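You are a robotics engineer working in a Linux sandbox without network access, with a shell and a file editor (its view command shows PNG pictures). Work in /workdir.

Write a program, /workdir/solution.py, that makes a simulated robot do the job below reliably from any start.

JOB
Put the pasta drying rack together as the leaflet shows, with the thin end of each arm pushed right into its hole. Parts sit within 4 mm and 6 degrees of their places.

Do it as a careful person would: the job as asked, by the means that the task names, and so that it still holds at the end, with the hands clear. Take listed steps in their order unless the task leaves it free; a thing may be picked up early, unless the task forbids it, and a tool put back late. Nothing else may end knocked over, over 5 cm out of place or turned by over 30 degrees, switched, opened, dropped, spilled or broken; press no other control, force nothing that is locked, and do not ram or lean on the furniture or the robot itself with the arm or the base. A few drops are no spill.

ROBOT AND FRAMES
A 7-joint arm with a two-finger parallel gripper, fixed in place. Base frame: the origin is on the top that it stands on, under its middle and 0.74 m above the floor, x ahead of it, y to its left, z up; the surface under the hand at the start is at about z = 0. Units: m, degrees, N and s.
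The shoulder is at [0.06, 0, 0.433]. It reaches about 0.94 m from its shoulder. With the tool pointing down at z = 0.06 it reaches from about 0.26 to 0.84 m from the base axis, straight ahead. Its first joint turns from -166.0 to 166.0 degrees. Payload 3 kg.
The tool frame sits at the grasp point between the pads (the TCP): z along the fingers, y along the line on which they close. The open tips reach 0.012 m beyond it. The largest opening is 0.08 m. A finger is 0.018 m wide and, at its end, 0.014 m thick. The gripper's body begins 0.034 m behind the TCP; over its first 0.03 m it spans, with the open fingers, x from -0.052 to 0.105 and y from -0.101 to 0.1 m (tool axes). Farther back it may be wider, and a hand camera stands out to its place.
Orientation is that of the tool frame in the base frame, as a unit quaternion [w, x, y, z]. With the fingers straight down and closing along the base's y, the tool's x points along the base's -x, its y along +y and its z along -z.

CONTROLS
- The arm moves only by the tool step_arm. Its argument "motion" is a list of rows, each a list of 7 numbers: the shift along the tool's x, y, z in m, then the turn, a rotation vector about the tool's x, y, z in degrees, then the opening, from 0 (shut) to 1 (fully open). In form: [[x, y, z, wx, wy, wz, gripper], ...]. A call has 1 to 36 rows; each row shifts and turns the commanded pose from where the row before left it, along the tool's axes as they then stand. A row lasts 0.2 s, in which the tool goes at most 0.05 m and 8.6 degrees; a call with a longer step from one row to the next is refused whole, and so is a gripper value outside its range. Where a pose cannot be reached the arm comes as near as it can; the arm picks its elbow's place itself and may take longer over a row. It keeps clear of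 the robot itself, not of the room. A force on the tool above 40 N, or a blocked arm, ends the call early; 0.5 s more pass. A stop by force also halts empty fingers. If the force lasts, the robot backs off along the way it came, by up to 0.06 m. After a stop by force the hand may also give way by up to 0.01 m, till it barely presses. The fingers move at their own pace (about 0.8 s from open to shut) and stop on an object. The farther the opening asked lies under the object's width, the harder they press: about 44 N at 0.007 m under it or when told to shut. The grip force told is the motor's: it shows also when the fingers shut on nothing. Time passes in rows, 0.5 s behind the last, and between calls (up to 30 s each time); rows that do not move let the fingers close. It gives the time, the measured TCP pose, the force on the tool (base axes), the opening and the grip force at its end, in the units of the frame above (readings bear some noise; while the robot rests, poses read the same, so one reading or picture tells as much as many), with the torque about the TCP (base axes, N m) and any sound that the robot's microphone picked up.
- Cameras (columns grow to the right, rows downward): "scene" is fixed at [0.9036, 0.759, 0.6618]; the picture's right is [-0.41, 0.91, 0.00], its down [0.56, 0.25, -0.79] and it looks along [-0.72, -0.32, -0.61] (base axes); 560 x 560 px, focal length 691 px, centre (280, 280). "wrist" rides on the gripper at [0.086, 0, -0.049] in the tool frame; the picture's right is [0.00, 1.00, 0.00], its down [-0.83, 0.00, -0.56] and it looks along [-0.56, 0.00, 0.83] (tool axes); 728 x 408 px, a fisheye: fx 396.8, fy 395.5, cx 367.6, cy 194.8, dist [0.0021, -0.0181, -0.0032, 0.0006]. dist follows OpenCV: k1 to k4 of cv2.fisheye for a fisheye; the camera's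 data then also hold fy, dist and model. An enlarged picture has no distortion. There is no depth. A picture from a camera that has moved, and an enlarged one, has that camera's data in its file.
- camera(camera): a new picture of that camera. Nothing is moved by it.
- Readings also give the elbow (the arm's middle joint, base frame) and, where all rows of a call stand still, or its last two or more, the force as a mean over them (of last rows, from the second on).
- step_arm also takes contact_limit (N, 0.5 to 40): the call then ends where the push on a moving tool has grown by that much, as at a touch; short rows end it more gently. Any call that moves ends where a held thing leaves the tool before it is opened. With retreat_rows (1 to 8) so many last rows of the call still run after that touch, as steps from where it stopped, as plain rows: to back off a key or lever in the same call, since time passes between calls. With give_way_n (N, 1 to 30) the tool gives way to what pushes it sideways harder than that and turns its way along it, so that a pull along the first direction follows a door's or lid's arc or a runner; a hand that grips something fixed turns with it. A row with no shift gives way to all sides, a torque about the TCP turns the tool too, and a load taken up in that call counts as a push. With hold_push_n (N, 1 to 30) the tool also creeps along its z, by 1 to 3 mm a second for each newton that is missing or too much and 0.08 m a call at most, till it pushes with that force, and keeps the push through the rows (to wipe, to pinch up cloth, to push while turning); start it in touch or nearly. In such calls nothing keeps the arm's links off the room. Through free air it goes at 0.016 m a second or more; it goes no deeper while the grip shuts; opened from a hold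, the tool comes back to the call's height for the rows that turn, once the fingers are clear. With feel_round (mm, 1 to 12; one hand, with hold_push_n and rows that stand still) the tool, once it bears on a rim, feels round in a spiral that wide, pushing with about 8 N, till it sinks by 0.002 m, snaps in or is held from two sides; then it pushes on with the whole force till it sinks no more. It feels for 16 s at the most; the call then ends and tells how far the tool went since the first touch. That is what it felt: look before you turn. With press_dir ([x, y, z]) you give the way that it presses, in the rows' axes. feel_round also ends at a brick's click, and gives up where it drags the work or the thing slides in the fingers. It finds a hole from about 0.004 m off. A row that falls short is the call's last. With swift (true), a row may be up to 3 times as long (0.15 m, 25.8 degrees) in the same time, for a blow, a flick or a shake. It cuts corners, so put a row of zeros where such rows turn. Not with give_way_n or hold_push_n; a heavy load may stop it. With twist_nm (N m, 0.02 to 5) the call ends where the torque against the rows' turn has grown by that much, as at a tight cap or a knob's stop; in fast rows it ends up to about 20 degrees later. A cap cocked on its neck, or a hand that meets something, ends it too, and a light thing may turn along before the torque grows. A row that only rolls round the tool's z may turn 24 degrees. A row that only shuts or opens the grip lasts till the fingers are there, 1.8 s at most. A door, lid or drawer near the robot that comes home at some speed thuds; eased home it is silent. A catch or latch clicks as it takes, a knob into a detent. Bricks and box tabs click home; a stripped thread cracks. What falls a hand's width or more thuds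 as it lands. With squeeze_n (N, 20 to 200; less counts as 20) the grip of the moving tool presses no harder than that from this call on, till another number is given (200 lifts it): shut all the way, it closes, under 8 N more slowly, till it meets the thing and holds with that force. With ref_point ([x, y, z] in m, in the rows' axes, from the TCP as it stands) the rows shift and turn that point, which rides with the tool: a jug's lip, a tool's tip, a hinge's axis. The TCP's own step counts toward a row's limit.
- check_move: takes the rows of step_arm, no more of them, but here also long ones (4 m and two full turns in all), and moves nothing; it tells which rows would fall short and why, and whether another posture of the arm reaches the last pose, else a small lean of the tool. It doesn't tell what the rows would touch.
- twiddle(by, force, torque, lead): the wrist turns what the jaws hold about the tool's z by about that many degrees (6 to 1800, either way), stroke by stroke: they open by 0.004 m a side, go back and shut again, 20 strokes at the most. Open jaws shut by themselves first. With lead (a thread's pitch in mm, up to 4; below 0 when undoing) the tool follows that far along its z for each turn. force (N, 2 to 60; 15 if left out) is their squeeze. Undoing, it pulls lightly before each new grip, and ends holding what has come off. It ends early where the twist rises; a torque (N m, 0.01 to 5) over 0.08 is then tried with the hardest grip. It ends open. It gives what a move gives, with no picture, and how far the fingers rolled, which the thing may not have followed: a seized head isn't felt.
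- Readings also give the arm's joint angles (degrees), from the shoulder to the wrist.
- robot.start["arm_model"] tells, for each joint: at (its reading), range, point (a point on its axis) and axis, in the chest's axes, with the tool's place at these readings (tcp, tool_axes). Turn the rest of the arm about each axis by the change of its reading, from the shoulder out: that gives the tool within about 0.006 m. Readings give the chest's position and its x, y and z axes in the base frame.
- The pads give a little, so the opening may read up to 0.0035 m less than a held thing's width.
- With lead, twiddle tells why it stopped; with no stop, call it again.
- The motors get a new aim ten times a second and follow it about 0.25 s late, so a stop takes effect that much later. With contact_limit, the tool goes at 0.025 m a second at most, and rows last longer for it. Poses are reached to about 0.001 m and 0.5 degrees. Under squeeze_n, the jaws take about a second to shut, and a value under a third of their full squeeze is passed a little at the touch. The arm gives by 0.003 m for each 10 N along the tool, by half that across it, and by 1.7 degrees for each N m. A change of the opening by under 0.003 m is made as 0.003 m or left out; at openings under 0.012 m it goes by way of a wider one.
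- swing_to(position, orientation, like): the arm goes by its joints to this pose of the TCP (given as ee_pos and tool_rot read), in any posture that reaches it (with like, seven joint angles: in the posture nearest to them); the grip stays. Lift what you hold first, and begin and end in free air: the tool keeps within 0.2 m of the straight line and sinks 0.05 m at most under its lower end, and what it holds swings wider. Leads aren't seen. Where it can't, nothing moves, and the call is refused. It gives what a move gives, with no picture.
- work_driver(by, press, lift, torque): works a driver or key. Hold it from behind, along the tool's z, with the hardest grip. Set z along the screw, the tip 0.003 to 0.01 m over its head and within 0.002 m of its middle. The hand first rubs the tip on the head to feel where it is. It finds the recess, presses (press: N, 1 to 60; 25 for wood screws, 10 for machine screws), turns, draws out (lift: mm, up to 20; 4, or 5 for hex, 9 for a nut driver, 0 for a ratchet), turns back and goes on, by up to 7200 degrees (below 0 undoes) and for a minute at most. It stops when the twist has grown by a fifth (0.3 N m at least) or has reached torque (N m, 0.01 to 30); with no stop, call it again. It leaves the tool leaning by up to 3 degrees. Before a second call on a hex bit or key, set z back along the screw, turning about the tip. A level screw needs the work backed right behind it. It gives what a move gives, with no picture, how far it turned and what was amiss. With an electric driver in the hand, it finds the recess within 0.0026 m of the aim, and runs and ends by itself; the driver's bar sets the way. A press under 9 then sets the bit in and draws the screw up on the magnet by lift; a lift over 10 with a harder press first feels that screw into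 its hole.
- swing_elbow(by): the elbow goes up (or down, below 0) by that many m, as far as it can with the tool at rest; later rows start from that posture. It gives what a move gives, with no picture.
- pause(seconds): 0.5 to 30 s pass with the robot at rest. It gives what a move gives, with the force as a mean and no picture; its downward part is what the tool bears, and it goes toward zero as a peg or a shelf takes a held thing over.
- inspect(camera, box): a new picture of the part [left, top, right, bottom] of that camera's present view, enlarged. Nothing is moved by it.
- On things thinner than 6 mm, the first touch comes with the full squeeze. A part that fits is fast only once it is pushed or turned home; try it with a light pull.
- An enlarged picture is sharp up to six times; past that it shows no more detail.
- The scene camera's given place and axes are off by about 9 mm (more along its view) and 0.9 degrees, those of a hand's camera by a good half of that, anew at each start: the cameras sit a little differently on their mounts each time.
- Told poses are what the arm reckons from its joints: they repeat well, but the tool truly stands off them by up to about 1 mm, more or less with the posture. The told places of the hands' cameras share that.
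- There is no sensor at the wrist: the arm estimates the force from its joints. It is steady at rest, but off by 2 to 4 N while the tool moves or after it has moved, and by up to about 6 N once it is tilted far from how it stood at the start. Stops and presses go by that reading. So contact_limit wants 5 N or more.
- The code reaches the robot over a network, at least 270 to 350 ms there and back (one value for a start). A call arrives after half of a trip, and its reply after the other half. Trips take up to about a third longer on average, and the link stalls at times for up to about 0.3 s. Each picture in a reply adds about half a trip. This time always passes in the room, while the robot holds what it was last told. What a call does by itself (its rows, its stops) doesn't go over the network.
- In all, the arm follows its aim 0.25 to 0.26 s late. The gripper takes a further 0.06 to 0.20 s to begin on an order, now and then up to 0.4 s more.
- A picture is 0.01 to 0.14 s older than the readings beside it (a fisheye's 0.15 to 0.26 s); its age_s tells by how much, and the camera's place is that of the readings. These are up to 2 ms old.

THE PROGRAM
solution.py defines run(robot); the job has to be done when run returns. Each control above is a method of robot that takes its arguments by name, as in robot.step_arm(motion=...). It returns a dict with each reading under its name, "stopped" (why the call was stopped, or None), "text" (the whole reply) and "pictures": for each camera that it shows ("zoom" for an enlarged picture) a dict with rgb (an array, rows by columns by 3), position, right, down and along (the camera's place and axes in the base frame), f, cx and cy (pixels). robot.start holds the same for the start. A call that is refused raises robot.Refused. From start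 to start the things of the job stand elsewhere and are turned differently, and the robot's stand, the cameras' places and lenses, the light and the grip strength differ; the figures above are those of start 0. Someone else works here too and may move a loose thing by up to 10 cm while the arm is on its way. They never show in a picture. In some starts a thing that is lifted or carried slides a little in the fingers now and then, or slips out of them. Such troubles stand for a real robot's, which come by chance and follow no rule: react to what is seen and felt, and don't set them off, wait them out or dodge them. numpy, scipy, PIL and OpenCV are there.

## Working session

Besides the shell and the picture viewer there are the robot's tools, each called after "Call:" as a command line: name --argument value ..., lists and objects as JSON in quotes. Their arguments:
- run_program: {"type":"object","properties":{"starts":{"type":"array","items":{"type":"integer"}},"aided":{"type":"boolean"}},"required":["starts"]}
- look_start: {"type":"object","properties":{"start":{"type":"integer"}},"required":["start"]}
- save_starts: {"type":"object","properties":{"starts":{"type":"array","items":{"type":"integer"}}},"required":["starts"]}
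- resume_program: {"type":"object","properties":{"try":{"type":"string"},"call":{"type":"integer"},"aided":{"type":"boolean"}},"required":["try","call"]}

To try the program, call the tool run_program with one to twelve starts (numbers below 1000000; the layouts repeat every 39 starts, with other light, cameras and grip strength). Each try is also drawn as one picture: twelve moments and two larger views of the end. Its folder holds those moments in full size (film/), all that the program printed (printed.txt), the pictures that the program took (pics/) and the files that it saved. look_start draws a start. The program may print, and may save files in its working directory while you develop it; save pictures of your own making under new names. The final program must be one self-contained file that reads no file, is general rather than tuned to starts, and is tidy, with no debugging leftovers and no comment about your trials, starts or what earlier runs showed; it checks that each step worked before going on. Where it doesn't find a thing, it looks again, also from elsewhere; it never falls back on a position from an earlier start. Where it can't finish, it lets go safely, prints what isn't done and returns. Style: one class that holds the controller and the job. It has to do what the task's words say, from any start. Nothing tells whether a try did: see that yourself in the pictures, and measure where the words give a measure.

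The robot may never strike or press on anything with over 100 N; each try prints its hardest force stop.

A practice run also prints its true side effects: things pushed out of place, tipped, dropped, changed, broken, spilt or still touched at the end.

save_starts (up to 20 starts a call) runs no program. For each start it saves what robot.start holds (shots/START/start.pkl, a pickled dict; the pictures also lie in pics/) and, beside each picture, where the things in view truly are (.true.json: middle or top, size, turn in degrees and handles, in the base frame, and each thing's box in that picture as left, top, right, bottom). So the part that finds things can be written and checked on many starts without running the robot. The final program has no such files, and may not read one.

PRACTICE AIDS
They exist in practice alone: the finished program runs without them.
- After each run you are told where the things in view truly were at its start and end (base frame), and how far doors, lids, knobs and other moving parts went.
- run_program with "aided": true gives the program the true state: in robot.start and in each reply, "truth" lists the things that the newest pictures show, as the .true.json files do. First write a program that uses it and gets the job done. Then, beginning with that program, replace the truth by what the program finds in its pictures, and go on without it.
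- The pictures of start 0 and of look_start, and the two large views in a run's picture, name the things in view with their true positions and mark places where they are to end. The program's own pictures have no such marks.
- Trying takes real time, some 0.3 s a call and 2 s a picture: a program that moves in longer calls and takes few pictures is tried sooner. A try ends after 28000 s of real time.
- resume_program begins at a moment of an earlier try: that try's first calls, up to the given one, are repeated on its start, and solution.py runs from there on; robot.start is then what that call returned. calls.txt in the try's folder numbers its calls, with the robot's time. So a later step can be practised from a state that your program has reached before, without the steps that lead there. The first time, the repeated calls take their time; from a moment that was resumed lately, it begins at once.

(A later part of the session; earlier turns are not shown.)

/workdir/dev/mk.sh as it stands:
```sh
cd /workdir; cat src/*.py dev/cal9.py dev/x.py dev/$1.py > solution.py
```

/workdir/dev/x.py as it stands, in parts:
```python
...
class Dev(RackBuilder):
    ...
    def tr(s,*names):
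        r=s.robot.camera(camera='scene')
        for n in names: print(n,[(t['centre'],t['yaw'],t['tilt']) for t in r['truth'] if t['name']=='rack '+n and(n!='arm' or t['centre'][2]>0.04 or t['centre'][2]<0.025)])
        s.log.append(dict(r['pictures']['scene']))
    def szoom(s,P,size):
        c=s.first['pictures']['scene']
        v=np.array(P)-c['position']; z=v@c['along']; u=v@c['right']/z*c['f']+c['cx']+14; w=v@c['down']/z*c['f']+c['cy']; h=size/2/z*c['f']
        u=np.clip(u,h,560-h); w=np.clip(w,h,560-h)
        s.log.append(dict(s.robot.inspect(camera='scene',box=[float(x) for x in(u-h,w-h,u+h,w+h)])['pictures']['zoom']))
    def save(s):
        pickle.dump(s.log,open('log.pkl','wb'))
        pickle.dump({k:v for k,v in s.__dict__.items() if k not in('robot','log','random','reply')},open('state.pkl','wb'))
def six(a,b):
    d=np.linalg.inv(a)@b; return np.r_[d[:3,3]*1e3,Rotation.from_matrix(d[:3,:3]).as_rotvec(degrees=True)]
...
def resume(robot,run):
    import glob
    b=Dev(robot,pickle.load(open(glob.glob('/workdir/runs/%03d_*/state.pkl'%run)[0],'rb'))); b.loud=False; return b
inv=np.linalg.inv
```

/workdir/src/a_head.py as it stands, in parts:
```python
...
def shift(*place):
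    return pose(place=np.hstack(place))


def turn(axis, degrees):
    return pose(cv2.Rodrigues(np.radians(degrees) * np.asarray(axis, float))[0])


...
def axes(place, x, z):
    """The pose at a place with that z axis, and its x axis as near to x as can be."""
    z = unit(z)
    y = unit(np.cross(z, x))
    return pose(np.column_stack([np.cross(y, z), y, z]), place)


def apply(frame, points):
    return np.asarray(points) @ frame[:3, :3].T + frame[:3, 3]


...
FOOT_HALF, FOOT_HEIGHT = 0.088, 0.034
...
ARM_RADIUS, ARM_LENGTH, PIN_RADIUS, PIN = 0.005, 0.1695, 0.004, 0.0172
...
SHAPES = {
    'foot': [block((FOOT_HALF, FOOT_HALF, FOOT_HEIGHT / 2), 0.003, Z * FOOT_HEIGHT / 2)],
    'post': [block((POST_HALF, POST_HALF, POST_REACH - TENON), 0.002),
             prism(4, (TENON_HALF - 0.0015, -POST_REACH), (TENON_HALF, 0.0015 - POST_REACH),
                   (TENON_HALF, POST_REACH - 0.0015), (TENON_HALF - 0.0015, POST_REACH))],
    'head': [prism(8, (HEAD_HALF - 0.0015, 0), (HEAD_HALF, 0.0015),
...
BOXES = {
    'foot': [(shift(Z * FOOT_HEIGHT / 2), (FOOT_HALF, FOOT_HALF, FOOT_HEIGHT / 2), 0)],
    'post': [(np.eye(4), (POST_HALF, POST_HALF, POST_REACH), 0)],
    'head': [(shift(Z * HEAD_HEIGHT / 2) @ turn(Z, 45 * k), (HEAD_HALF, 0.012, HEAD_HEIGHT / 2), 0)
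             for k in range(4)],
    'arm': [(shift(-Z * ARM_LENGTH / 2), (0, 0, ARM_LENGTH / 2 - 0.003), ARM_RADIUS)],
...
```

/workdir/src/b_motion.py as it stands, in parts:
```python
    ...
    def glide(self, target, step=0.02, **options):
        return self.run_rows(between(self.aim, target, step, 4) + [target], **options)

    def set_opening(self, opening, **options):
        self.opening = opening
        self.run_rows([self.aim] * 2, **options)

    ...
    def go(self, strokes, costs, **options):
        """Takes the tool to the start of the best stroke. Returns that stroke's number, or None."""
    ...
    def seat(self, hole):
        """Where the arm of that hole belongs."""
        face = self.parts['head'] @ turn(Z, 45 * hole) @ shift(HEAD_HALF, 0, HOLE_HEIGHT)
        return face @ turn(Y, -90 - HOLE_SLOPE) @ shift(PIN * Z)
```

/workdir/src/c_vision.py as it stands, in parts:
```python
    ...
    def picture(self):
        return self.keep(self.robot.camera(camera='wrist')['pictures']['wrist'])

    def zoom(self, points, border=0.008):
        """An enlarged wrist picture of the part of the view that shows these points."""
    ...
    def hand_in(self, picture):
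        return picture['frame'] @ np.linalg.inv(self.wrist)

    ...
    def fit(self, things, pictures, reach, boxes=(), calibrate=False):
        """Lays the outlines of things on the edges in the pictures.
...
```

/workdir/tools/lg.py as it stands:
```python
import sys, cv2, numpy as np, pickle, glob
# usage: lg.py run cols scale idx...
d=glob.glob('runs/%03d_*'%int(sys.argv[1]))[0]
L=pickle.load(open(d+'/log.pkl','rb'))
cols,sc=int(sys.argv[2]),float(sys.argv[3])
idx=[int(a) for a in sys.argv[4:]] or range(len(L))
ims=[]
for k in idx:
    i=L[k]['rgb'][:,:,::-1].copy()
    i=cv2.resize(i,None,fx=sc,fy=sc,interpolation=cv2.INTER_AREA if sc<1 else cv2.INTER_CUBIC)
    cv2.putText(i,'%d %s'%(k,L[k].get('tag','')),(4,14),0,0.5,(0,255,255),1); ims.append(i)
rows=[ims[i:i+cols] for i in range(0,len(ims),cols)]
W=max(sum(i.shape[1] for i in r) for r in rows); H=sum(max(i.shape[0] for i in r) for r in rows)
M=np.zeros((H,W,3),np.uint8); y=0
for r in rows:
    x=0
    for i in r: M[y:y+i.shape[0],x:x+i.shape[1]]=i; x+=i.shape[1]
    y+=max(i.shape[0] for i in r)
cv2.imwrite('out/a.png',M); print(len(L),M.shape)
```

```bash
cd /workdir; tail -3 runs/010_start9/calls.txt; cat > dev/e7.py <<'EOF'
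def run(robot):
    b=resume(robot,10); b.loud=True
    foot=b.parts['foot']
    b.glide(shift(0.005*Z)@b.aim,0.002)
    b.set_opening(0.08); b.held=None
    b.glide(b.aim@shift(0,0,-0.05)); b.loud=False
    head=foot@shift(0,0,FOOT_HEIGHT+0.18)
    pic=b.zoom(apply(head,SHAPES['head'][0]))
    (p,s),=b.fit([('head',head,(0.002,0.002,0.0003,0.5,0.5,2))],[pic],0.002); print('head',six(head,p),s)
    b.parts['head']=head
    arm=b.loose_arms.pop(0); d=arm[:3,2]
    L,t=0.07,20
    g=axes(arm[:3,3]-d*L,d,-Z)@turn(Y,t)@shift(0,0,-0.003)
    b.set_opening(0.024)
    k=b.go([[shift(0.06*Z)@g,g]],[0]); print('grasp',k,np.degrees(b.joints))
    pic=b.picture()
    (p,s),=b.fit([('arm',arm,(0.0005,0.003,0.003,3,0.2,0))],[pic],0.003); print('arm',six(arm,p),s)
    g=p@inv(arm)@g; arm=p
    b.loud=True
    b.glide(shift(0.015*Z)@g); b.glide(g,0.005,contact_limit=8); b.set_opening(0)
    b.held=('arm',inv(b.tool)@arm)
    b.glide(shift(0.06*Z)@g); b.loud=False
    S=[];I=[]
    for h in (0,2,4,6):
        for r in (0,-30,30,-60,60):
            s=b.seat(h); s=axes(s[:3,3],Z,s[:3,2])@turn(Z,r)
            S.append([s@shift(0,0,-x)@inv(b.held[1]) for x in (0.05,0.025,0)]); I.append((h,r,s))
    k=b.go(S,[abs(i[1])/30+(0 if i[0]==2 else 0.5) for i in I],opening=0.01); h,r,seat=I[k]; print('hole',h,r,np.degrees(b.joints))
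    b.glide(seat@shift(0,0,-PIN-0.008)@inv(b.held[1]),0.01)
    b.picture()
    pic=b.zoom(np.vstack([apply(head,SHAPES['head'][0]),b.tool[:3,3]]),0.003); hand=b.hand_in(pic)
    a=hand@b.held[1]
    (p,s),=b.fit([('arm',a,(0.002,0.001,0.002,0.5,2,0))],[pic],0.002); print('in hand',six(a,p),s)
    (q,s),=b.fit([('head',head,(0.002,0.002,0.002,0.5,0.5,2))],[pic],0.002,boxes=[(p@f,ha,pa) for f,ha,pa in BOXES['arm']]); print('head',six(head,q),s)
    b.tr('arm','head')
    b.seat_=seat; b.h=h; b.p=p; b.q=q
    b.save()
EOF
sh dev/mk.sh e7
```

```text
55 85.1 s step_arm
56 85.5 s inspect
57 86.0 s camera
```

Call:
resume_program --try "010_start9" --call 57 --aided true

```text
start 9: the program ran to its end; ended at 120 s after 21 calls; force stops 0; side effects: none; picture: runs/011_start9/film.png
truly, at the start (base frame, m): rack foot middle [0.561, -0.217, 0.029], turned -45.0 degrees; rack post middle [0.55, 0.013, 0.025], turned 44.0 degrees; rack head middle [0.767, -0.214, 0.036], turned -48.0 degrees; rack arm middle [0.462, -0.112, 0.029], turned -135.0 degrees; rack arm middle [0.43, -0.08, 0.029], turned -135.0 degrees; rack arm middle [0.398, -0.048, 0.029], turned -135.0 degrees; rack arm middle [0.366, -0.017, 0.029], turned -135.0 degrees; rack arm middle [0.668, -0.316, 0.029], turned -135.0 degrees; rack arm middle [0.7, -0.348, 0.029], turned -135.0 degrees; rack arm middle [0.732, -0.379, 0.029], turned -135.0 degrees; rack arm middle [0.764, -0.411, 0.029], turned -135.0 degrees; drying rack board middle [0.597, -0.181, 0.014], turned -45.0 degrees; drying rack leaflet middle [0.65, 0.162, 0.133], turned -47.0 degrees
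truly, at the end (base frame, m): rack foot middle [0.561, -0.217, 0.029], turned -45.0 degrees; rack post middle [0.561, -0.217, 0.136], turned 45.0 degrees; rack head middle [0.561, -0.217, 0.25], turned -45.0 degrees; rack arm middle [0.498, -0.148, 0.017], turned -135.0 degrees; rack arm middle [0.43, -0.08, 0.029], turned -135.0 degrees; rack arm middle [0.398, -0.048, 0.029], turned -135.0 degrees; rack arm middle [0.366, -0.017, 0.029], turned -135.0 degrees; rack arm middle [0.668, -0.316, 0.029], turned -135.0 degrees; rack arm middle [0.7, -0.348, 0.029], turned -135.0 degrees; rack arm middle [0.732, -0.379, 0.029], turned -135.0 degrees; rack arm middle [0.764, -0.411, 0.029], turned -135.0 degrees; drying rack board middle [0.597, -0.182, 0.014], turned -45.0 degrees; drying rack leaflet middle [0.65, 0.162, 0.133], turned -47.0 degrees; green t-shirt middle [0.901, -0.076, 0.032], its own corners (two of the hem, then the upper outer ends) [[0.848, -0.135, 0.001], [0.893, -0.078, 0.001], [1.005, -0.111, 0.001], [0.808, -0.061, 0.001]], the middle of its top edge [0.976, -0.033, 0.005], 21% lying open
   t 86.0 z 257.1 off [ 0.88 -0.36  5.85] F [-0.6  0.5 13.8] w 0.0577  taken 
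   t 87.8 z 257.0 off [0.38 0.24 0.75] F [0.2 0.6 3.8] w 0.0577   
   t 89.3 z 255.7 off [-0.02  0.14 -0.55] F [-0.7  0.5  1.3] w 0.0798   
   t 91.0 z 305.6 off [-0.32  0.27 -0.64] F [-0.3 -0.2 -0.9] w 0.0798   
head [ 0.52  0.56 -0.29 -0.27  0.11  0.06] 0.9662921348314607
grasp 0 [-58.4  36.9  35.5 150.5   9.4  -7.3  96.1]
arm [-0.07 -0.97  0.97  0.08  0.01  0.  ] 1.0
   t 104.4 z 47.1 off [0.12 0.02 0.36] F [ 0.  -0.2  0.7] w 0.0234   
   t 106.1 z 32.1 off [-0.08  0.12  0.36] F [-1.1  0.6  1.7] w 0.0234   
   t 107.7 z 32.1 off [-0.08  0.12  0.36] F [-0.9  0.8  1.1] w 0.0088   
   t 109.5 z 91.5 off [-0.68 -0.08 -0.24] F [ 0.   0.1 -0.8] w 0.0 stopped in row 4: the held thing left the tool; the commande  
hole 2 0 [ -5.9  24.1  -3.7 107.6 -10.7  56.3 -48. ]
in hand [-0.16  2.47  0.33  0.33  0.13  0.  ] 0.11594202898550725
head [ 0.33  0.41 -0.37 -0.03  0.01  0.05] 0.8771929824561403
arm [([0.498, -0.148, 0.017], -135.0, 44)]
head [([0.561, -0.217, 0.25], -45.0, 0)]
```

```bash
cd /workdir; ls runs/011_start9 runs/011_start9/film; cat runs/011_start9/calls.txt | tail -22; python3 tools/lg.py 11 2 0.7 1 2 3 4
```

```text
runs/011_start9:
calls.txt
film
film.png
log.pkl
pics
printed.txt
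solution.py
state.pkl

runs/011_start9/film:
00_34s.png
01_39s.png
02_54s.png
03_60s.png
04_73s.png
05_79s.png
06_86s.png
07_91s.png
08_104s.png
09_111s.png
10_119s.png
11_120s.png
57 86.0 s camera
58 87.8 s step_arm
59 89.3 s step_arm
60 91.0 s step_arm
61 91.3 s inspect
62 93.4 s step_arm
63 95.2 s swing_to
64 98.3 s swing_to
65 100.9 s swing_to
66 102.2 s swing_to
67 102.5 s camera
68 104.4 s step_arm
69 106.1 s step_arm
70 107.7 s step_arm
71 109.5 s step_arm
72 110.9 s swing_to
73 114.2 s swing_to
74 116.2 s swing_to
75 117.9 s step_arm
76 118.3 s camera
77 118.8 s inspect
78 119.4 s camera
5 (796, 1020, 3)
```

View /workdir/out/a.png

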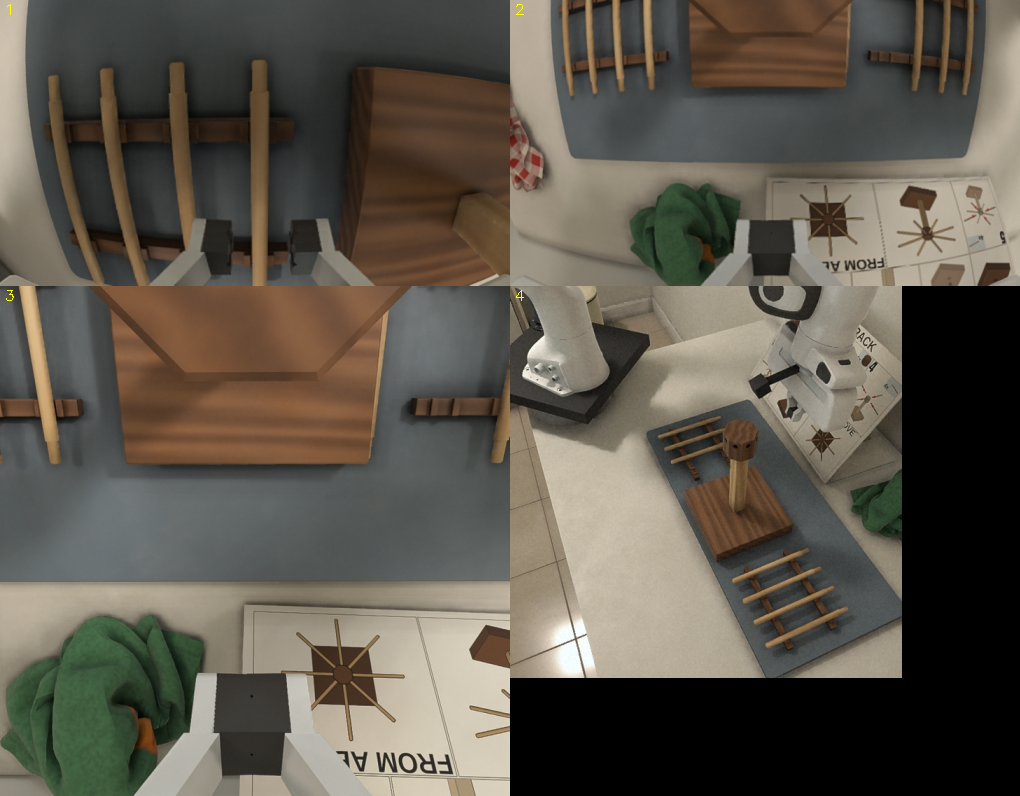

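```bash
cd /workdir; cat > dev/e8.py <<'EOF'
def run(robot):
    b=resume(robot,11); b.loud=True; b.aim=b.tool.copy(); b.opening=0
    g=b.aim.copy()
    pic=b.picture()
    for dz in (0.005,0.02,0.04,0.06,0.1):
        b.glide(shift(dz*Z)@g); b.picture()
        if b.width<0.004: break
    print(b.reply['text'])
    b.tr('arm')
    b.save()
EOF
sh dev/mk.sh e8
```

```text
(no output)
```

Call:
resume_program --try "011_start9" --call 70 --aided true

```text
start 9: the program ran to its end; ended at 118 s after 12 calls; force stops 0; side effects: dr arm0 is still touched; picture: runs/012_start9/film.png
truly, at the start (base frame, m): rack foot middle [0.561, -0.217, 0.029], turned -45.0 degrees; rack post middle [0.55, 0.013, 0.025], turned 44.0 degrees; rack head middle [0.767, -0.214, 0.036], turned -48.0 degrees; rack arm middle [0.462, -0.112, 0.029], turned -135.0 degrees; rack arm middle [0.43, -0.08, 0.029], turned -135.0 degrees; rack arm middle [0.398, -0.048, 0.029], turned -135.0 degrees; rack arm middle [0.366, -0.017, 0.029], turned -135.0 degrees; rack arm middle [0.668, -0.316, 0.029], turned -135.0 degrees; rack arm middle [0.7, -0.348, 0.029], turned -135.0 degrees; rack arm middle [0.732, -0.379, 0.029], turned -135.0 degrees; rack arm middle [0.764, -0.411, 0.029], turned -135.0 degrees; drying rack board middle [0.597, -0.181, 0.014], turned -45.0 degrees; drying rack leaflet middle [0.65, 0.162, 0.133], turned -47.0 degrees
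truly, at the end (base frame, m): rack foot middle [0.561, -0.217, 0.029], turned -45.0 degrees; rack post middle [0.561, -0.217, 0.136], turned 45.0 degrees; rack head middle [0.561, -0.217, 0.25], turned -45.0 degrees; rack arm middle [0.461, -0.111, 0.128], turned -135.0 degrees; rack arm middle [0.43, -0.08, 0.029], turned -135.0 degrees; rack arm middle [0.398, -0.048, 0.029], turned -135.0 degrees; rack arm middle [0.366, -0.017, 0.029], turned -135.0 degrees; rack arm middle [0.668, -0.316, 0.029], turned -135.0 degrees; rack arm middle [0.7, -0.348, 0.029], turned -135.0 degrees; rack arm middle [0.732, -0.379, 0.029], turned -135.0 degrees; rack arm middle [0.764, -0.411, 0.029], turned -135.0 degrees; drying rack board middle [0.597, -0.182, 0.014], turned -45.0 degrees; drying rack leaflet middle [0.65, 0.162, 0.133], turned -47.0 degrees; green t-shirt middle [0.901, -0.076, 0.032], its own corners (two of the hem, then the upper outer ends) [[0.848, -0.135, 0.001], [0.893, -0.078, 0.001], [1.005, -0.111, 0.001], [0.808, -0.061, 0.001]], the middle of its top edge [0.976, -0.033, 0.005], 21% lying open
   t 109.5 z 36.6 off [-0.1  0.3 -0.4] F [-0.1  0.1 -0.6] w 0.0088   
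   t 111.3 z 51.4 off [-0.1  0.2 -0.6] F [-0.3 -0.4 -0.8] w 0.0088   
   t 113.1 z 71.8 off [-0.7 -0.3 -0.2] F [ 0.3  0.8 -0.6] w 0.0088   
   t 114.9 z 91.6 off [-0.4  0.  -0.4] F [-0.2  0.9 -1. ] w 0.0088   
   t 116.9 z 131.5 off [-0.2 -0.3 -0.5] F [-0.7 -0.5  0.4] w 0.0088   
time: 116.9
ee_pos: [0.4716, -0.1011, 0.1315]
tool_rot: [-0.067, 0.91, 0.377, 0.16]
ft_force: [-0.7, -0.5, 0.4]
torque: [0.21, 0.16, -0.08]
grip_width: 0.0088
gripper_force: 43.7
joint angles: [-64.3, 29.4, 42.8, 153.5, 11.8, -2.5, 96.6]
elbow: [0.2009, -0.1631, 0.6791]
joints allow a turn about the tool's z of: [70.0, -360.0]
chest position: [-0.0001, -0.0, 0.4329]
chest axes: [[1.0, 0.0, 0.0], [0.0, 1.0, 0.0], [0.0, 0.0, 1.0]]
arm [([0.461, -0.111, 0.128], -135.0, 15)]
```

```bash
cd /workdir; cat > dev/e9.py <<'EOF'
def run(robot):
    b=resume(robot,12); b.loud=False
    head=b.parts['head']
    S=[];I=[]
    for h in (0,2,4,6):
        for r in (0,-30,30,-60,60):
            s=b.seat(h); s=axes(s[:3,3],Z,s[:3,2])@turn(Z,r)
            S.append([s@shift(0,0,-x)@inv(b.held[1]) for x in (0.05,0.025,0)]); I.append((h,r,s))
    k=b.go(S,[abs(i[1])/30+(0 if i[0]==2 else 0.5) for i in I],opening=0.01); h,r,seat=I[k]; print('hole',h,r,np.degrees(b.joints))
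    b.loud=True
    b.glide(seat@shift(0,0,-PIN-0.008)@inv(b.held[1]),0.01)
    b.picture()
    pic=b.zoom(np.vstack([apply(head,SHAPES['head'][0]),b.tool[:3,3]]),0.003); hand=b.hand_in(pic)
    a=hand@b.held[1]
    (p,s),=b.fit([('arm',a,(0.002,0.001,0.002,0.5,2,0))],[pic],0.002); print('in hand',six(a,p),s)
    (q,s),=b.fit([('head',head,(0.002,0.002,0.002,0.5,0.5,2))],[pic],0.002,boxes=[(p@f,ha,pa) for f,ha,pa in BOXES['arm']]); print('head',six(head,q),s)
    b.szoom(seat[:3,3],0.14)
    b.seat_=seat; b.h=h; b.p=p; b.q=q
    b.save()
EOF
sh dev/mk.sh e9
```

```text
(no output)
```

Call:
resume_program --try "012_start9" --call 82 --aided true

```text
start 9: the program ran to its end; ended at 128 s after 7 calls; force stops 0; side effects: dr arm0 is still touched; picture: runs/013_start9/film.png
truly, at the start (base frame, m): rack foot middle [0.561, -0.217, 0.029], turned -45.0 degrees; rack post middle [0.55, 0.013, 0.025], turned 44.0 degrees; rack head middle [0.767, -0.214, 0.036], turned -48.0 degrees; rack arm middle [0.462, -0.112, 0.029], turned -135.0 degrees; rack arm middle [0.43, -0.08, 0.029], turned -135.0 degrees; rack arm middle [0.398, -0.048, 0.029], turned -135.0 degrees; rack arm middle [0.366, -0.017, 0.029], turned -135.0 degrees; rack arm middle [0.668, -0.316, 0.029], turned -135.0 degrees; rack arm middle [0.7, -0.348, 0.029], turned -135.0 degrees; rack arm middle [0.732, -0.379, 0.029], turned -135.0 degrees; rack arm middle [0.764, -0.411, 0.029], turned -135.0 degrees; drying rack board middle [0.597, -0.181, 0.014], turned -45.0 degrees; drying rack leaflet middle [0.65, 0.162, 0.133], turned -47.0 degrees
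truly, at the end (base frame, m): rack foot middle [0.561, -0.217, 0.029], turned -45.0 degrees; rack post middle [0.561, -0.217, 0.136], turned 45.0 degrees; rack head middle [0.561, -0.217, 0.25], turned -45.0 degrees; rack arm middle [0.646, -0.131, 0.274], turned 45.0 degrees; rack arm middle [0.43, -0.08, 0.029], turned -135.0 degrees; rack arm middle [0.398, -0.048, 0.029], turned -135.0 degrees; rack arm middle [0.366, -0.017, 0.029], turned -135.0 degrees; rack arm middle [0.668, -0.316, 0.029], turned -135.0 degrees; rack arm middle [0.7, -0.348, 0.029], turned -135.0 degrees; rack arm middle [0.732, -0.379, 0.029], turned -135.0 degrees; rack arm middle [0.764, -0.411, 0.029], turned -135.0 degrees; drying rack board middle [0.597, -0.182, 0.014], turned -45.0 degrees; drying rack leaflet middle [0.65, 0.162, 0.133], turned -47.0 degrees; green t-shirt middle [0.901, -0.076, 0.032], its own corners (two of the hem, then the upper outer ends) [[0.848, -0.135, 0.001], [0.893, -0.078, 0.001], [1.005, -0.111, 0.001], [0.808, -0.061, 0.001]], the middle of its top edge [0.976, -0.033, 0.005], 21% lying open
   t 117.8 z 131.4 off [-0.3 -0.3 -0.6] F [-0.8 -0.5  0.5] w 0.0088  taken 
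hole 2 0 [ -5.6  24.2  -4.  107.6 -10.6  56.3 -47.7]
   t 126.3 z 275.2 off [-0.35 -0.02 -0.5 ] F [ 1.4 -0.2  0.4] w 0.0088   
in hand [-0.08 -0.06 -0.19 -0.12  1.05 -0.  ] 0.9849624060150376
head [-0.51 -0.62  2.95  0.1  -0.02  0.09] 0.9814814814814815
```

```bash
cd /workdir; tail -1 runs/013_start9/calls.txt; python3 tools/lg.py 13 3 0.6
```

```text
89 127.8 s inspect
3 (437, 1210, 3)
```

View /workdir/out/a.png

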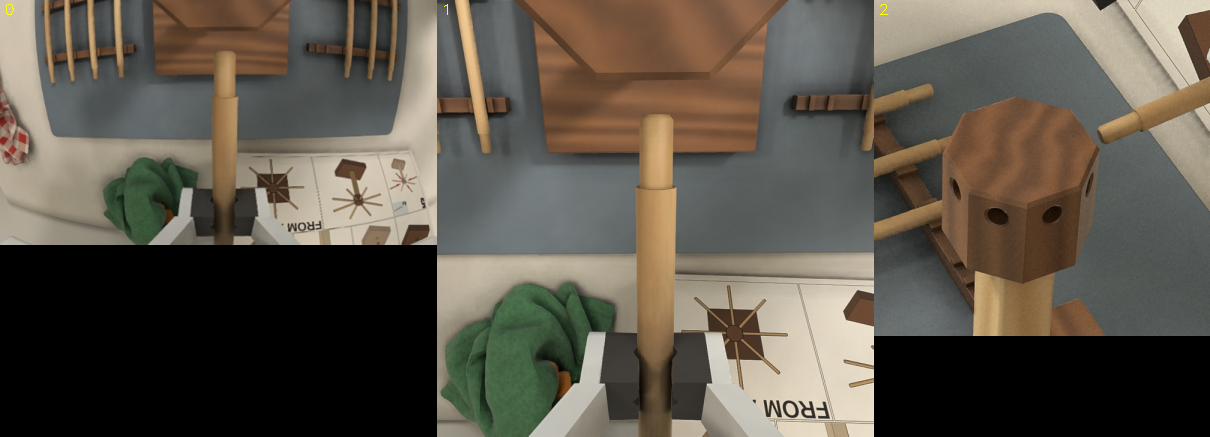

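```bash
cd /workdir; cat > dev/e10.py <<'EOF'
def run(robot):
    b=resume(robot,13); b.loud=True
    seat=b.seat_; t=seat@inv(b.held[1]); d=seat[:3,2]
    print('dir',d)
    for x in (-0.017,-0.014,-0.01,-0.005,-0.002,0,0.002,0.004):
        ok=b.glide(shift(x*d)@t,0.001); print(x,(inv(seat)@b.tool@b.held[1])[:3,3]*1e3,b.reply['torque'])
        if x in(-0.017,-0.005,0,0.004): b.szoom(seat[:3,3],0.14); b.zoom(np.vstack([apply(b.parts['head'],SHAPES['head'][0]),b.tool[:3,3]]),0.003)
    b.tr('head','arm','foot'); b.log.pop()
    b.glide(t,0.001); b.set_opening(0.024); b.glide(b.aim@shift(0,0,-0.03))
    b.szoom(seat[:3,3],0.14); b.zoom(np.vstack([apply(b.parts['head'],SHAPES['head'][0]),b.tool[:3,3]]),0.003)
    b.tr('head','arm','foot'); b.log.pop()
    b.save()
EOF
sh dev/mk.sh e10
```

```text
(no output)
```

Call:
resume_program --try "013_start9" --call 89 --aided true

```text
start 9: the program ran to its end; ended at 154 s after 23 calls; force stops 0; side effects: none; picture: runs/014_start9/film.png
truly, at the start (base frame, m): rack foot middle [0.561, -0.217, 0.029], turned -45.0 degrees; rack post middle [0.55, 0.013, 0.025], turned 44.0 degrees; rack head middle [0.767, -0.214, 0.036], turned -48.0 degrees; rack arm middle [0.462, -0.112, 0.029], turned -135.0 degrees; rack arm middle [0.43, -0.08, 0.029], turned -135.0 degrees; rack arm middle [0.398, -0.048, 0.029], turned -135.0 degrees; rack arm middle [0.366, -0.017, 0.029], turned -135.0 degrees; rack arm middle [0.668, -0.316, 0.029], turned -135.0 degrees; rack arm middle [0.7, -0.348, 0.029], turned -135.0 degrees; rack arm middle [0.732, -0.379, 0.029], turned -135.0 degrees; rack arm middle [0.764, -0.411, 0.029], turned -135.0 degrees; drying rack board middle [0.597, -0.181, 0.014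], turned -45.0 degrees; drying rack leaflet middle [0.65, 0.162, 0.133], turned -47.0 degrees
truly, at the end (base frame, m): rack foot middle [0.561, -0.217, 0.029], turned -45.0 degrees; rack post middle [0.561, -0.217, 0.136], turned 46.0 degrees; rack head middle [0.561, -0.217, 0.25], turned -44.0 degrees; rack arm middle [0.631, -0.147, 0.262], turned 45.0 degrees; rack arm middle [0.43, -0.08, 0.029], turned -135.0 degrees; rack arm middle [0.398, -0.048, 0.029], turned -135.0 degrees; rack arm middle [0.366, -0.017, 0.029], turned -135.0 degrees; rack arm middle [0.668, -0.316, 0.029], turned -135.0 degrees; rack arm middle [0.7, -0.348, 0.029], turned -135.0 degrees; rack arm middle [0.732, -0.379, 0.029], turned -135.0 degrees; rack arm middle [0.764, -0.411, 0.029], turned -135.0 degrees; drying rack board middle [0.597, -0.182, 0.014], turned -45.0 degrees; drying rack leaflet middle [0.65, 0.162, 0.133], turned -47.0 degrees; green t-shirt middle [0.901, -0.076, 0.032], its own corners (two of the hem, then the upper outer ends) [[0.848, -0.135, 0.001], [0.893, -0.078, 0.001], [1.005, -0.111, 0.001], [0.808, -0.061, 0.001]], the middle of its top edge [0.976, -0.033, 0.005], 21% lying open
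   t 127.8 z 275.3 off [-0.05 -0.02 -0.4 ] F [ 1.3 -0.1  0.3] w 0.0088  5.07 times; it has an f, cx and cy of its own 
dir [-0.7  -0.7  -0.12]
   t 130.8 z 274.6 off [-0.51  0.15 -0.1 ] F [ 2.2 -0.5 -0.1] w 0.0088   
-0.017 [ -0.04   0.69 -16.74] [0.05, 0.22, 0.06]
   t 133.6 z 274.5 off [-0.11  0.16  0.17] F [1.1 0.  0.1] w 0.0088   
-0.014 [  0.19   0.42 -14.06] [0.03, 0.11, 0.13]
   t 135.4 z 274.1 off [-0.21 -0.22  0.25] F [ 1.5 -0.4  1.3] w 0.0088   
-0.01 [ 0.32  0.22 -9.73] [0.24, 0.18, 0.11]
   t 137.5 z 273.7 off [0.09 0.5  0.46] F [ 2.6 -0.8  0.4] w 0.0088   
-0.005 [ 0.25  0.54 -5.48] [0.19, 0.27, 0.15]
   t 140.2 z 273.4 off [0.49 0.01 0.53] F [ 1.7 -1.   0.1] w 0.0088   
-0.002 [ 0.51 -0.11 -2.41] [0.09, 0.26, 0.12]
   t 141.7 z 273.0 off [0.28 1.02 0.38] F [ 2.3 -0.6  0.6] w 0.0088   
0 [ 0.1   0.76 -0.97] [0.04, 0.24, 0.12]
   t 144.2 z 272.7 off [0.08 0.63 0.32] F [ 2.3 -1.2  0.5] w 0.0088   
0.002 [0.1  0.63 1.45] [0.23, 0.23, 0.1]
   t 145.6 z 272.5 off [0.38 0.03 0.36] F [ 1.5 -0.8  0.6] w 0.0088   
0.004 [ 0.35 -0.02  3.66] [0.17, 0.02, 0.11]
head [([0.558, -0.22, 0.25], -44.0, 1)]
arm [([0.626, -0.151, 0.271], 45.0, 16)]
foot [([0.561, -0.217, 0.029], -45.0, 0)]
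   t 149.1 z 273.3 off [-0.32  0.02  0.68] F [-0.2 -0.4  1.3] w 0.0088   
   t 150.7 z 273.2 off [0.78 0.32 0.58] F [-0.3 -0.5  1. ] w 0.0238   
   t 152.2 z 302.7 off [-0.13  0.66  0.83] F [-0.4 -0.9  0.3] w 0.0238   
head [([0.561, -0.217, 0.25], -44.0, 0)]
arm [([0.631, -0.147, 0.262], 45.0, 11)]
foot [([0.561, -0.217, 0.029], -45.0, 0)]
```

```bash
cd /workdir; tail -1 runs/014_start9/calls.txt; python3 tools/lg.py 14 5 0.42 0 2 4 6 8 1 3 5 7 9
```

```text
112 153.6 s camera
10 (541, 1530, 3)
```

View /workdir/out/a.png

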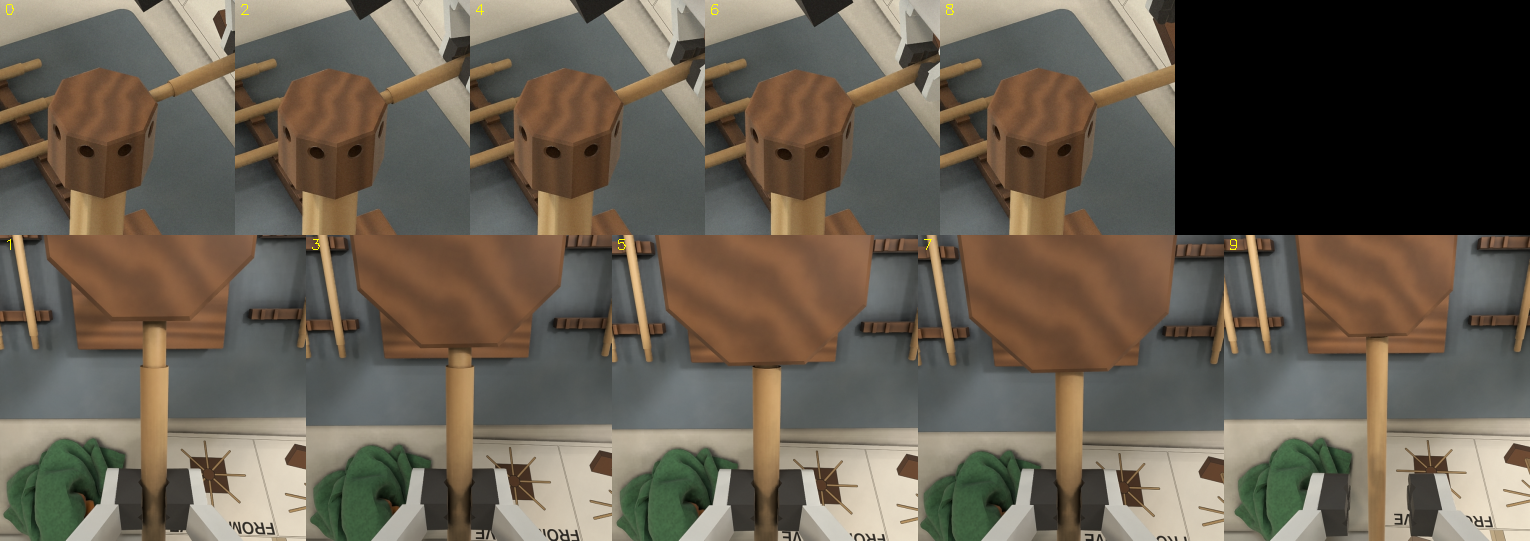

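```bash
cd /workdir; python3 -c "
import cv2
i=cv2.imread('runs/014_start9/film.png'); print(i.shape)
h=i.shape[0]
cv2.imwrite('out/a.png',i[h//2:])
"; ls runs/014_start9/pics runs/014_start9/film
```

```text
(1000, 1280, 3)
runs/014_start9/film:
00_117s.png
01_125s.png
02_125s.png
03_132s.png
04_132s.png
05_140s.png
06_140s.png
07_147s.png
08_147s.png
09_154s.png
10_154s.png
11_154s.png

runs/014_start9/pics:
116_zoom.json
116_zoom.png
118_zoom.json
118_zoom.png
119_zoom.json
119_zoom.png
124_zoom.json
124_zoom.png
125_zoom.json
125_zoom.png
129_zoom.json
129_zoom.png
130_zoom.json
130_zoom.png
133_zoom.json
133_zoom.png
134_zoom.json
134_zoom.png
135_scene.json
135_scene.png
139_zoom.json
139_zoom.png
140_zoom.json
140_zoom.png
141_scene.json
141_scene.png
```

View /workdir/out/a.png

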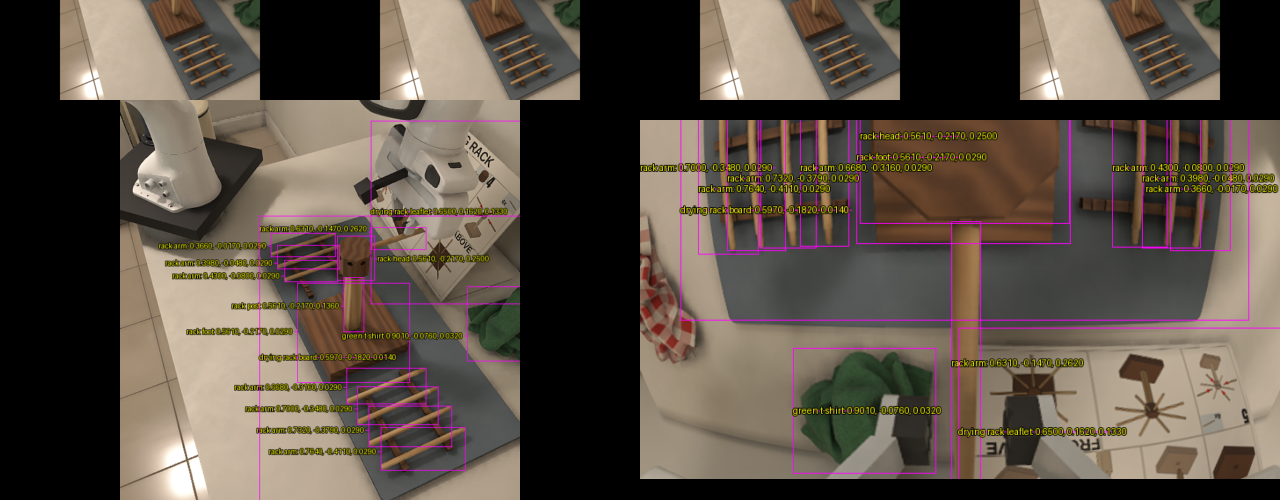

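```bash
cd /workdir; cat runs/014_start9/calls.txt | tail -24 | tr '\n' ';'; cat > dev/e11.py <<'EOF'
def run(robot):
    b=resume(robot,13); b.loud=True
    seat=b.seat_; t=seat@inv(b.held[1]); d=seat[:3,2]; b.aim=shift(0.004*d)@t
    def look():
        b.szoom(seat[:3,3],0.14); b.zoom(np.vstack([apply(b.parts['head'],SHAPES['head'][0]),b.tool[:3,3]]),0.003)
        b.tr('head','arm','foot'); b.log.pop()
    for x in (0.006,0.008,0.011,0.014):
        ok=b.glide(shift(x*d)@t,0.001); print(x,(inv(seat)@b.tool@b.held[1])[:3,3]*1e3,b.reply['torque'])
        if x in(0.008,0.014): look()
    b.glide(t,0.001); look()
    b.glide(shift(-0.008*d)@t,0.001); look()
    b.glide(shift(0.003*d)@t,0.001)
    b.set_opening(0.024); b.glide(b.aim@shift(0,0,-0.03))
    look()
    robot.pause(seconds=20); look()
    b.save()
EOF
sh dev/mk.sh e11
```

```text
89 127.8 s inspect;90 130.8 s step_arm;91 131.2 s inspect;92 131.7 s inspect;93 133.6 s step_arm;94 135.4 s step_arm;95 137.5 s step_arm;96 137.8 s inspect;97 138.4 s inspect;98 140.2 s step_arm;99 141.7 s step_arm;100 142.0 s inspect;101 142.6 s inspect;102 144.2 s step_arm;103 145.6 s step_arm;104 146.0 s inspect;105 146.5 s inspect;106 147.1 s camera;107 149.1 s step_arm;108 150.7 s step_arm;109 152.2 s step_arm;110 152.5 s inspect;111 153.1 s inspect;112 153.6 s camera;
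```

Call:
resume_program --try "014_start9" --call 106 --aided true

```text
start 9: the program ran to its end; ended at 197 s after 28 calls; force stops 0; side effects: none; picture: runs/015_start9/film.png
truly, at the start (base frame, m): rack foot middle [0.561, -0.217, 0.029], turned -45.0 degrees; rack post middle [0.55, 0.013, 0.025], turned 44.0 degrees; rack head middle [0.767, -0.214, 0.036], turned -48.0 degrees; rack arm middle [0.462, -0.112, 0.029], turned -135.0 degrees; rack arm middle [0.43, -0.08, 0.029], turned -135.0 degrees; rack arm middle [0.398, -0.048, 0.029], turned -135.0 degrees; rack arm middle [0.366, -0.017, 0.029], turned -135.0 degrees; rack arm middle [0.668, -0.316, 0.029], turned -135.0 degrees; rack arm middle [0.7, -0.348, 0.029], turned -135.0 degrees; rack arm middle [0.732, -0.379, 0.029], turned -135.0 degrees; rack arm middle [0.764, -0.411, 0.029], turned -135.0 degrees; drying rack board middle [0.597, -0.181, 0.014], turned -45.0 degrees; drying rack leaflet middle [0.65, 0.162, 0.133], turned -47.0 degrees
truly, at the end (base frame, m): rack foot middle [0.561, -0.217, 0.029], turned -45.0 degrees; rack post middle [0.561, -0.217, 0.136], turned 45.0 degrees; rack head middle [0.561, -0.217, 0.25], turned -45.0 degrees; rack arm middle [0.63, -0.148, 0.262], turned 45.0 degrees; rack arm middle [0.43, -0.08, 0.029], turned -135.0 degrees; rack arm middle [0.398, -0.048, 0.029], turned -135.0 degrees; rack arm middle [0.366, -0.017, 0.029], turned -135.0 degrees; rack arm middle [0.668, -0.316, 0.029], turned -135.0 degrees; rack arm middle [0.7, -0.348, 0.029], turned -135.0 degrees; rack arm middle [0.732, -0.379, 0.029], turned -135.0 degrees; rack arm middle [0.764, -0.411, 0.029], turned -135.0 degrees; drying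 rack board middle [0.597, -0.182, 0.014], turned -45.0 degrees; drying rack leaflet middle [0.65, 0.162, 0.133], turned -47.0 degrees; green t-shirt middle [0.901, -0.076, 0.032], its own corners (two of the hem, then the upper outer ends) [[0.848, -0.135, 0.001], [0.893, -0.078, 0.001], [1.005, -0.111, 0.001], [0.808, -0.061, 0.001]], the middle of its top edge [0.976, -0.033, 0.005], 21% lying open
   t 147.1 z 272.5 off [-20.25 -20.32  -3.2 ] F [ 1.6 -1.1  0.5] w 0.0088  taken 
   t 148.7 z 272.4 off [0.68 0.54 0.51] F [1.1 0.6 2.4] w 0.0088   
0.006 [0.43 0.13 5.08] [-0.02, 0.04, 0.08]
   t 150.2 z 272.6 off [0.78 0.35 0.95] F [1.5 0.6 1.4] w 0.0088   
0.008 [ 0.88 -0.08  7.09] [-0.07, 0.09, 0.12]
head [([0.556, -0.222, 0.25], -44.0, 2)]
arm [([0.624, -0.154, 0.271], 45.0, 16)]
foot [([0.561, -0.217, 0.029], -45.0, 0)]
   t 153.4 z 272.9 off [0.78 0.86 1.62] F [1.8 1.1 0.5] w 0.0088   
0.011 [1.49 0.28 9.65] [-0.08, 0.07, 0.07]
   t 155.1 z 272.8 off [1.38 1.57 1.89] F [1.2 3.3 3.4] w 0.0088   
0.014 [ 1.83  0.46 11.71] [-0.22, 0.08, 0.16]
head [([0.552, -0.225, 0.25], -45.0, 3)]
arm [([0.62, -0.157, 0.272], 45.0, 16)]
foot [([0.561, -0.217, 0.029], -45.0, 0)]
   t 160.6 z 273.2 off [0.08 0.42 0.58] F [ 0.9 -0.9  1. ] w 0.0088   
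head [([0.561, -0.217, 0.25], -44.0, 1)]
arm [([0.629, -0.148, 0.272], 45.0, 16)]
foot [([0.561, -0.217, 0.029], -45.0, 0)]
   t 164.8 z 273.9 off [-0.21  0.19  0.3 ] F [ 0.6 -1.1  0.1] w 0.0088   
head [([0.563, -0.213, 0.25], -45.0, 1)]
arm [([0.634, -0.143, 0.273], 45.0, 16)]
foot [([0.561, -0.217, 0.029], -45.0, 0)]
   t 169.7 z 273.0 off [0.18 0.53 0.74] F [ 1.5  0.9 -0.1] w 0.0088   
   t 171.3 z 273.0 off [0.18 0.63 0.74] F [1.5 1.  0. ] w 0.0238   
   t 172.8 z 302.3 off [-0.13  0.28  0.8 ] F [0.8 0.7 0.1] w 0.0238   
head [([0.561, -0.217, 0.25], -45.0, 0)]
arm [([0.63, -0.148, 0.262], 45.0, 11)]
foot [([0.561, -0.217, 0.029], -45.0, 0)]
head [([0.561, -0.217, 0.25], -45.0, 0)]
arm [([0.63, -0.148, 0.262], 45.0, 11)]
foot [([0.561, -0.217, 0.029], -45.0, 0)]
```

```bash
cd /workdir; python3 - <<'EOF'
import pickle,cv2,numpy as np
L=pickle.load(open('runs/015_start9/log.pkl','rb'))
a=np.hstack([L[k]['rgb'][130:330,300:560,::-1] for k in range(0,12,2)])
b=np.hstack([L[k]['rgb'][200:460,234:494,::-1] for k in range(1,12,2)])
cv2.imwrite('out/a.png',np.vstack([a,b]))
EOF
```

```text
(no output)
```

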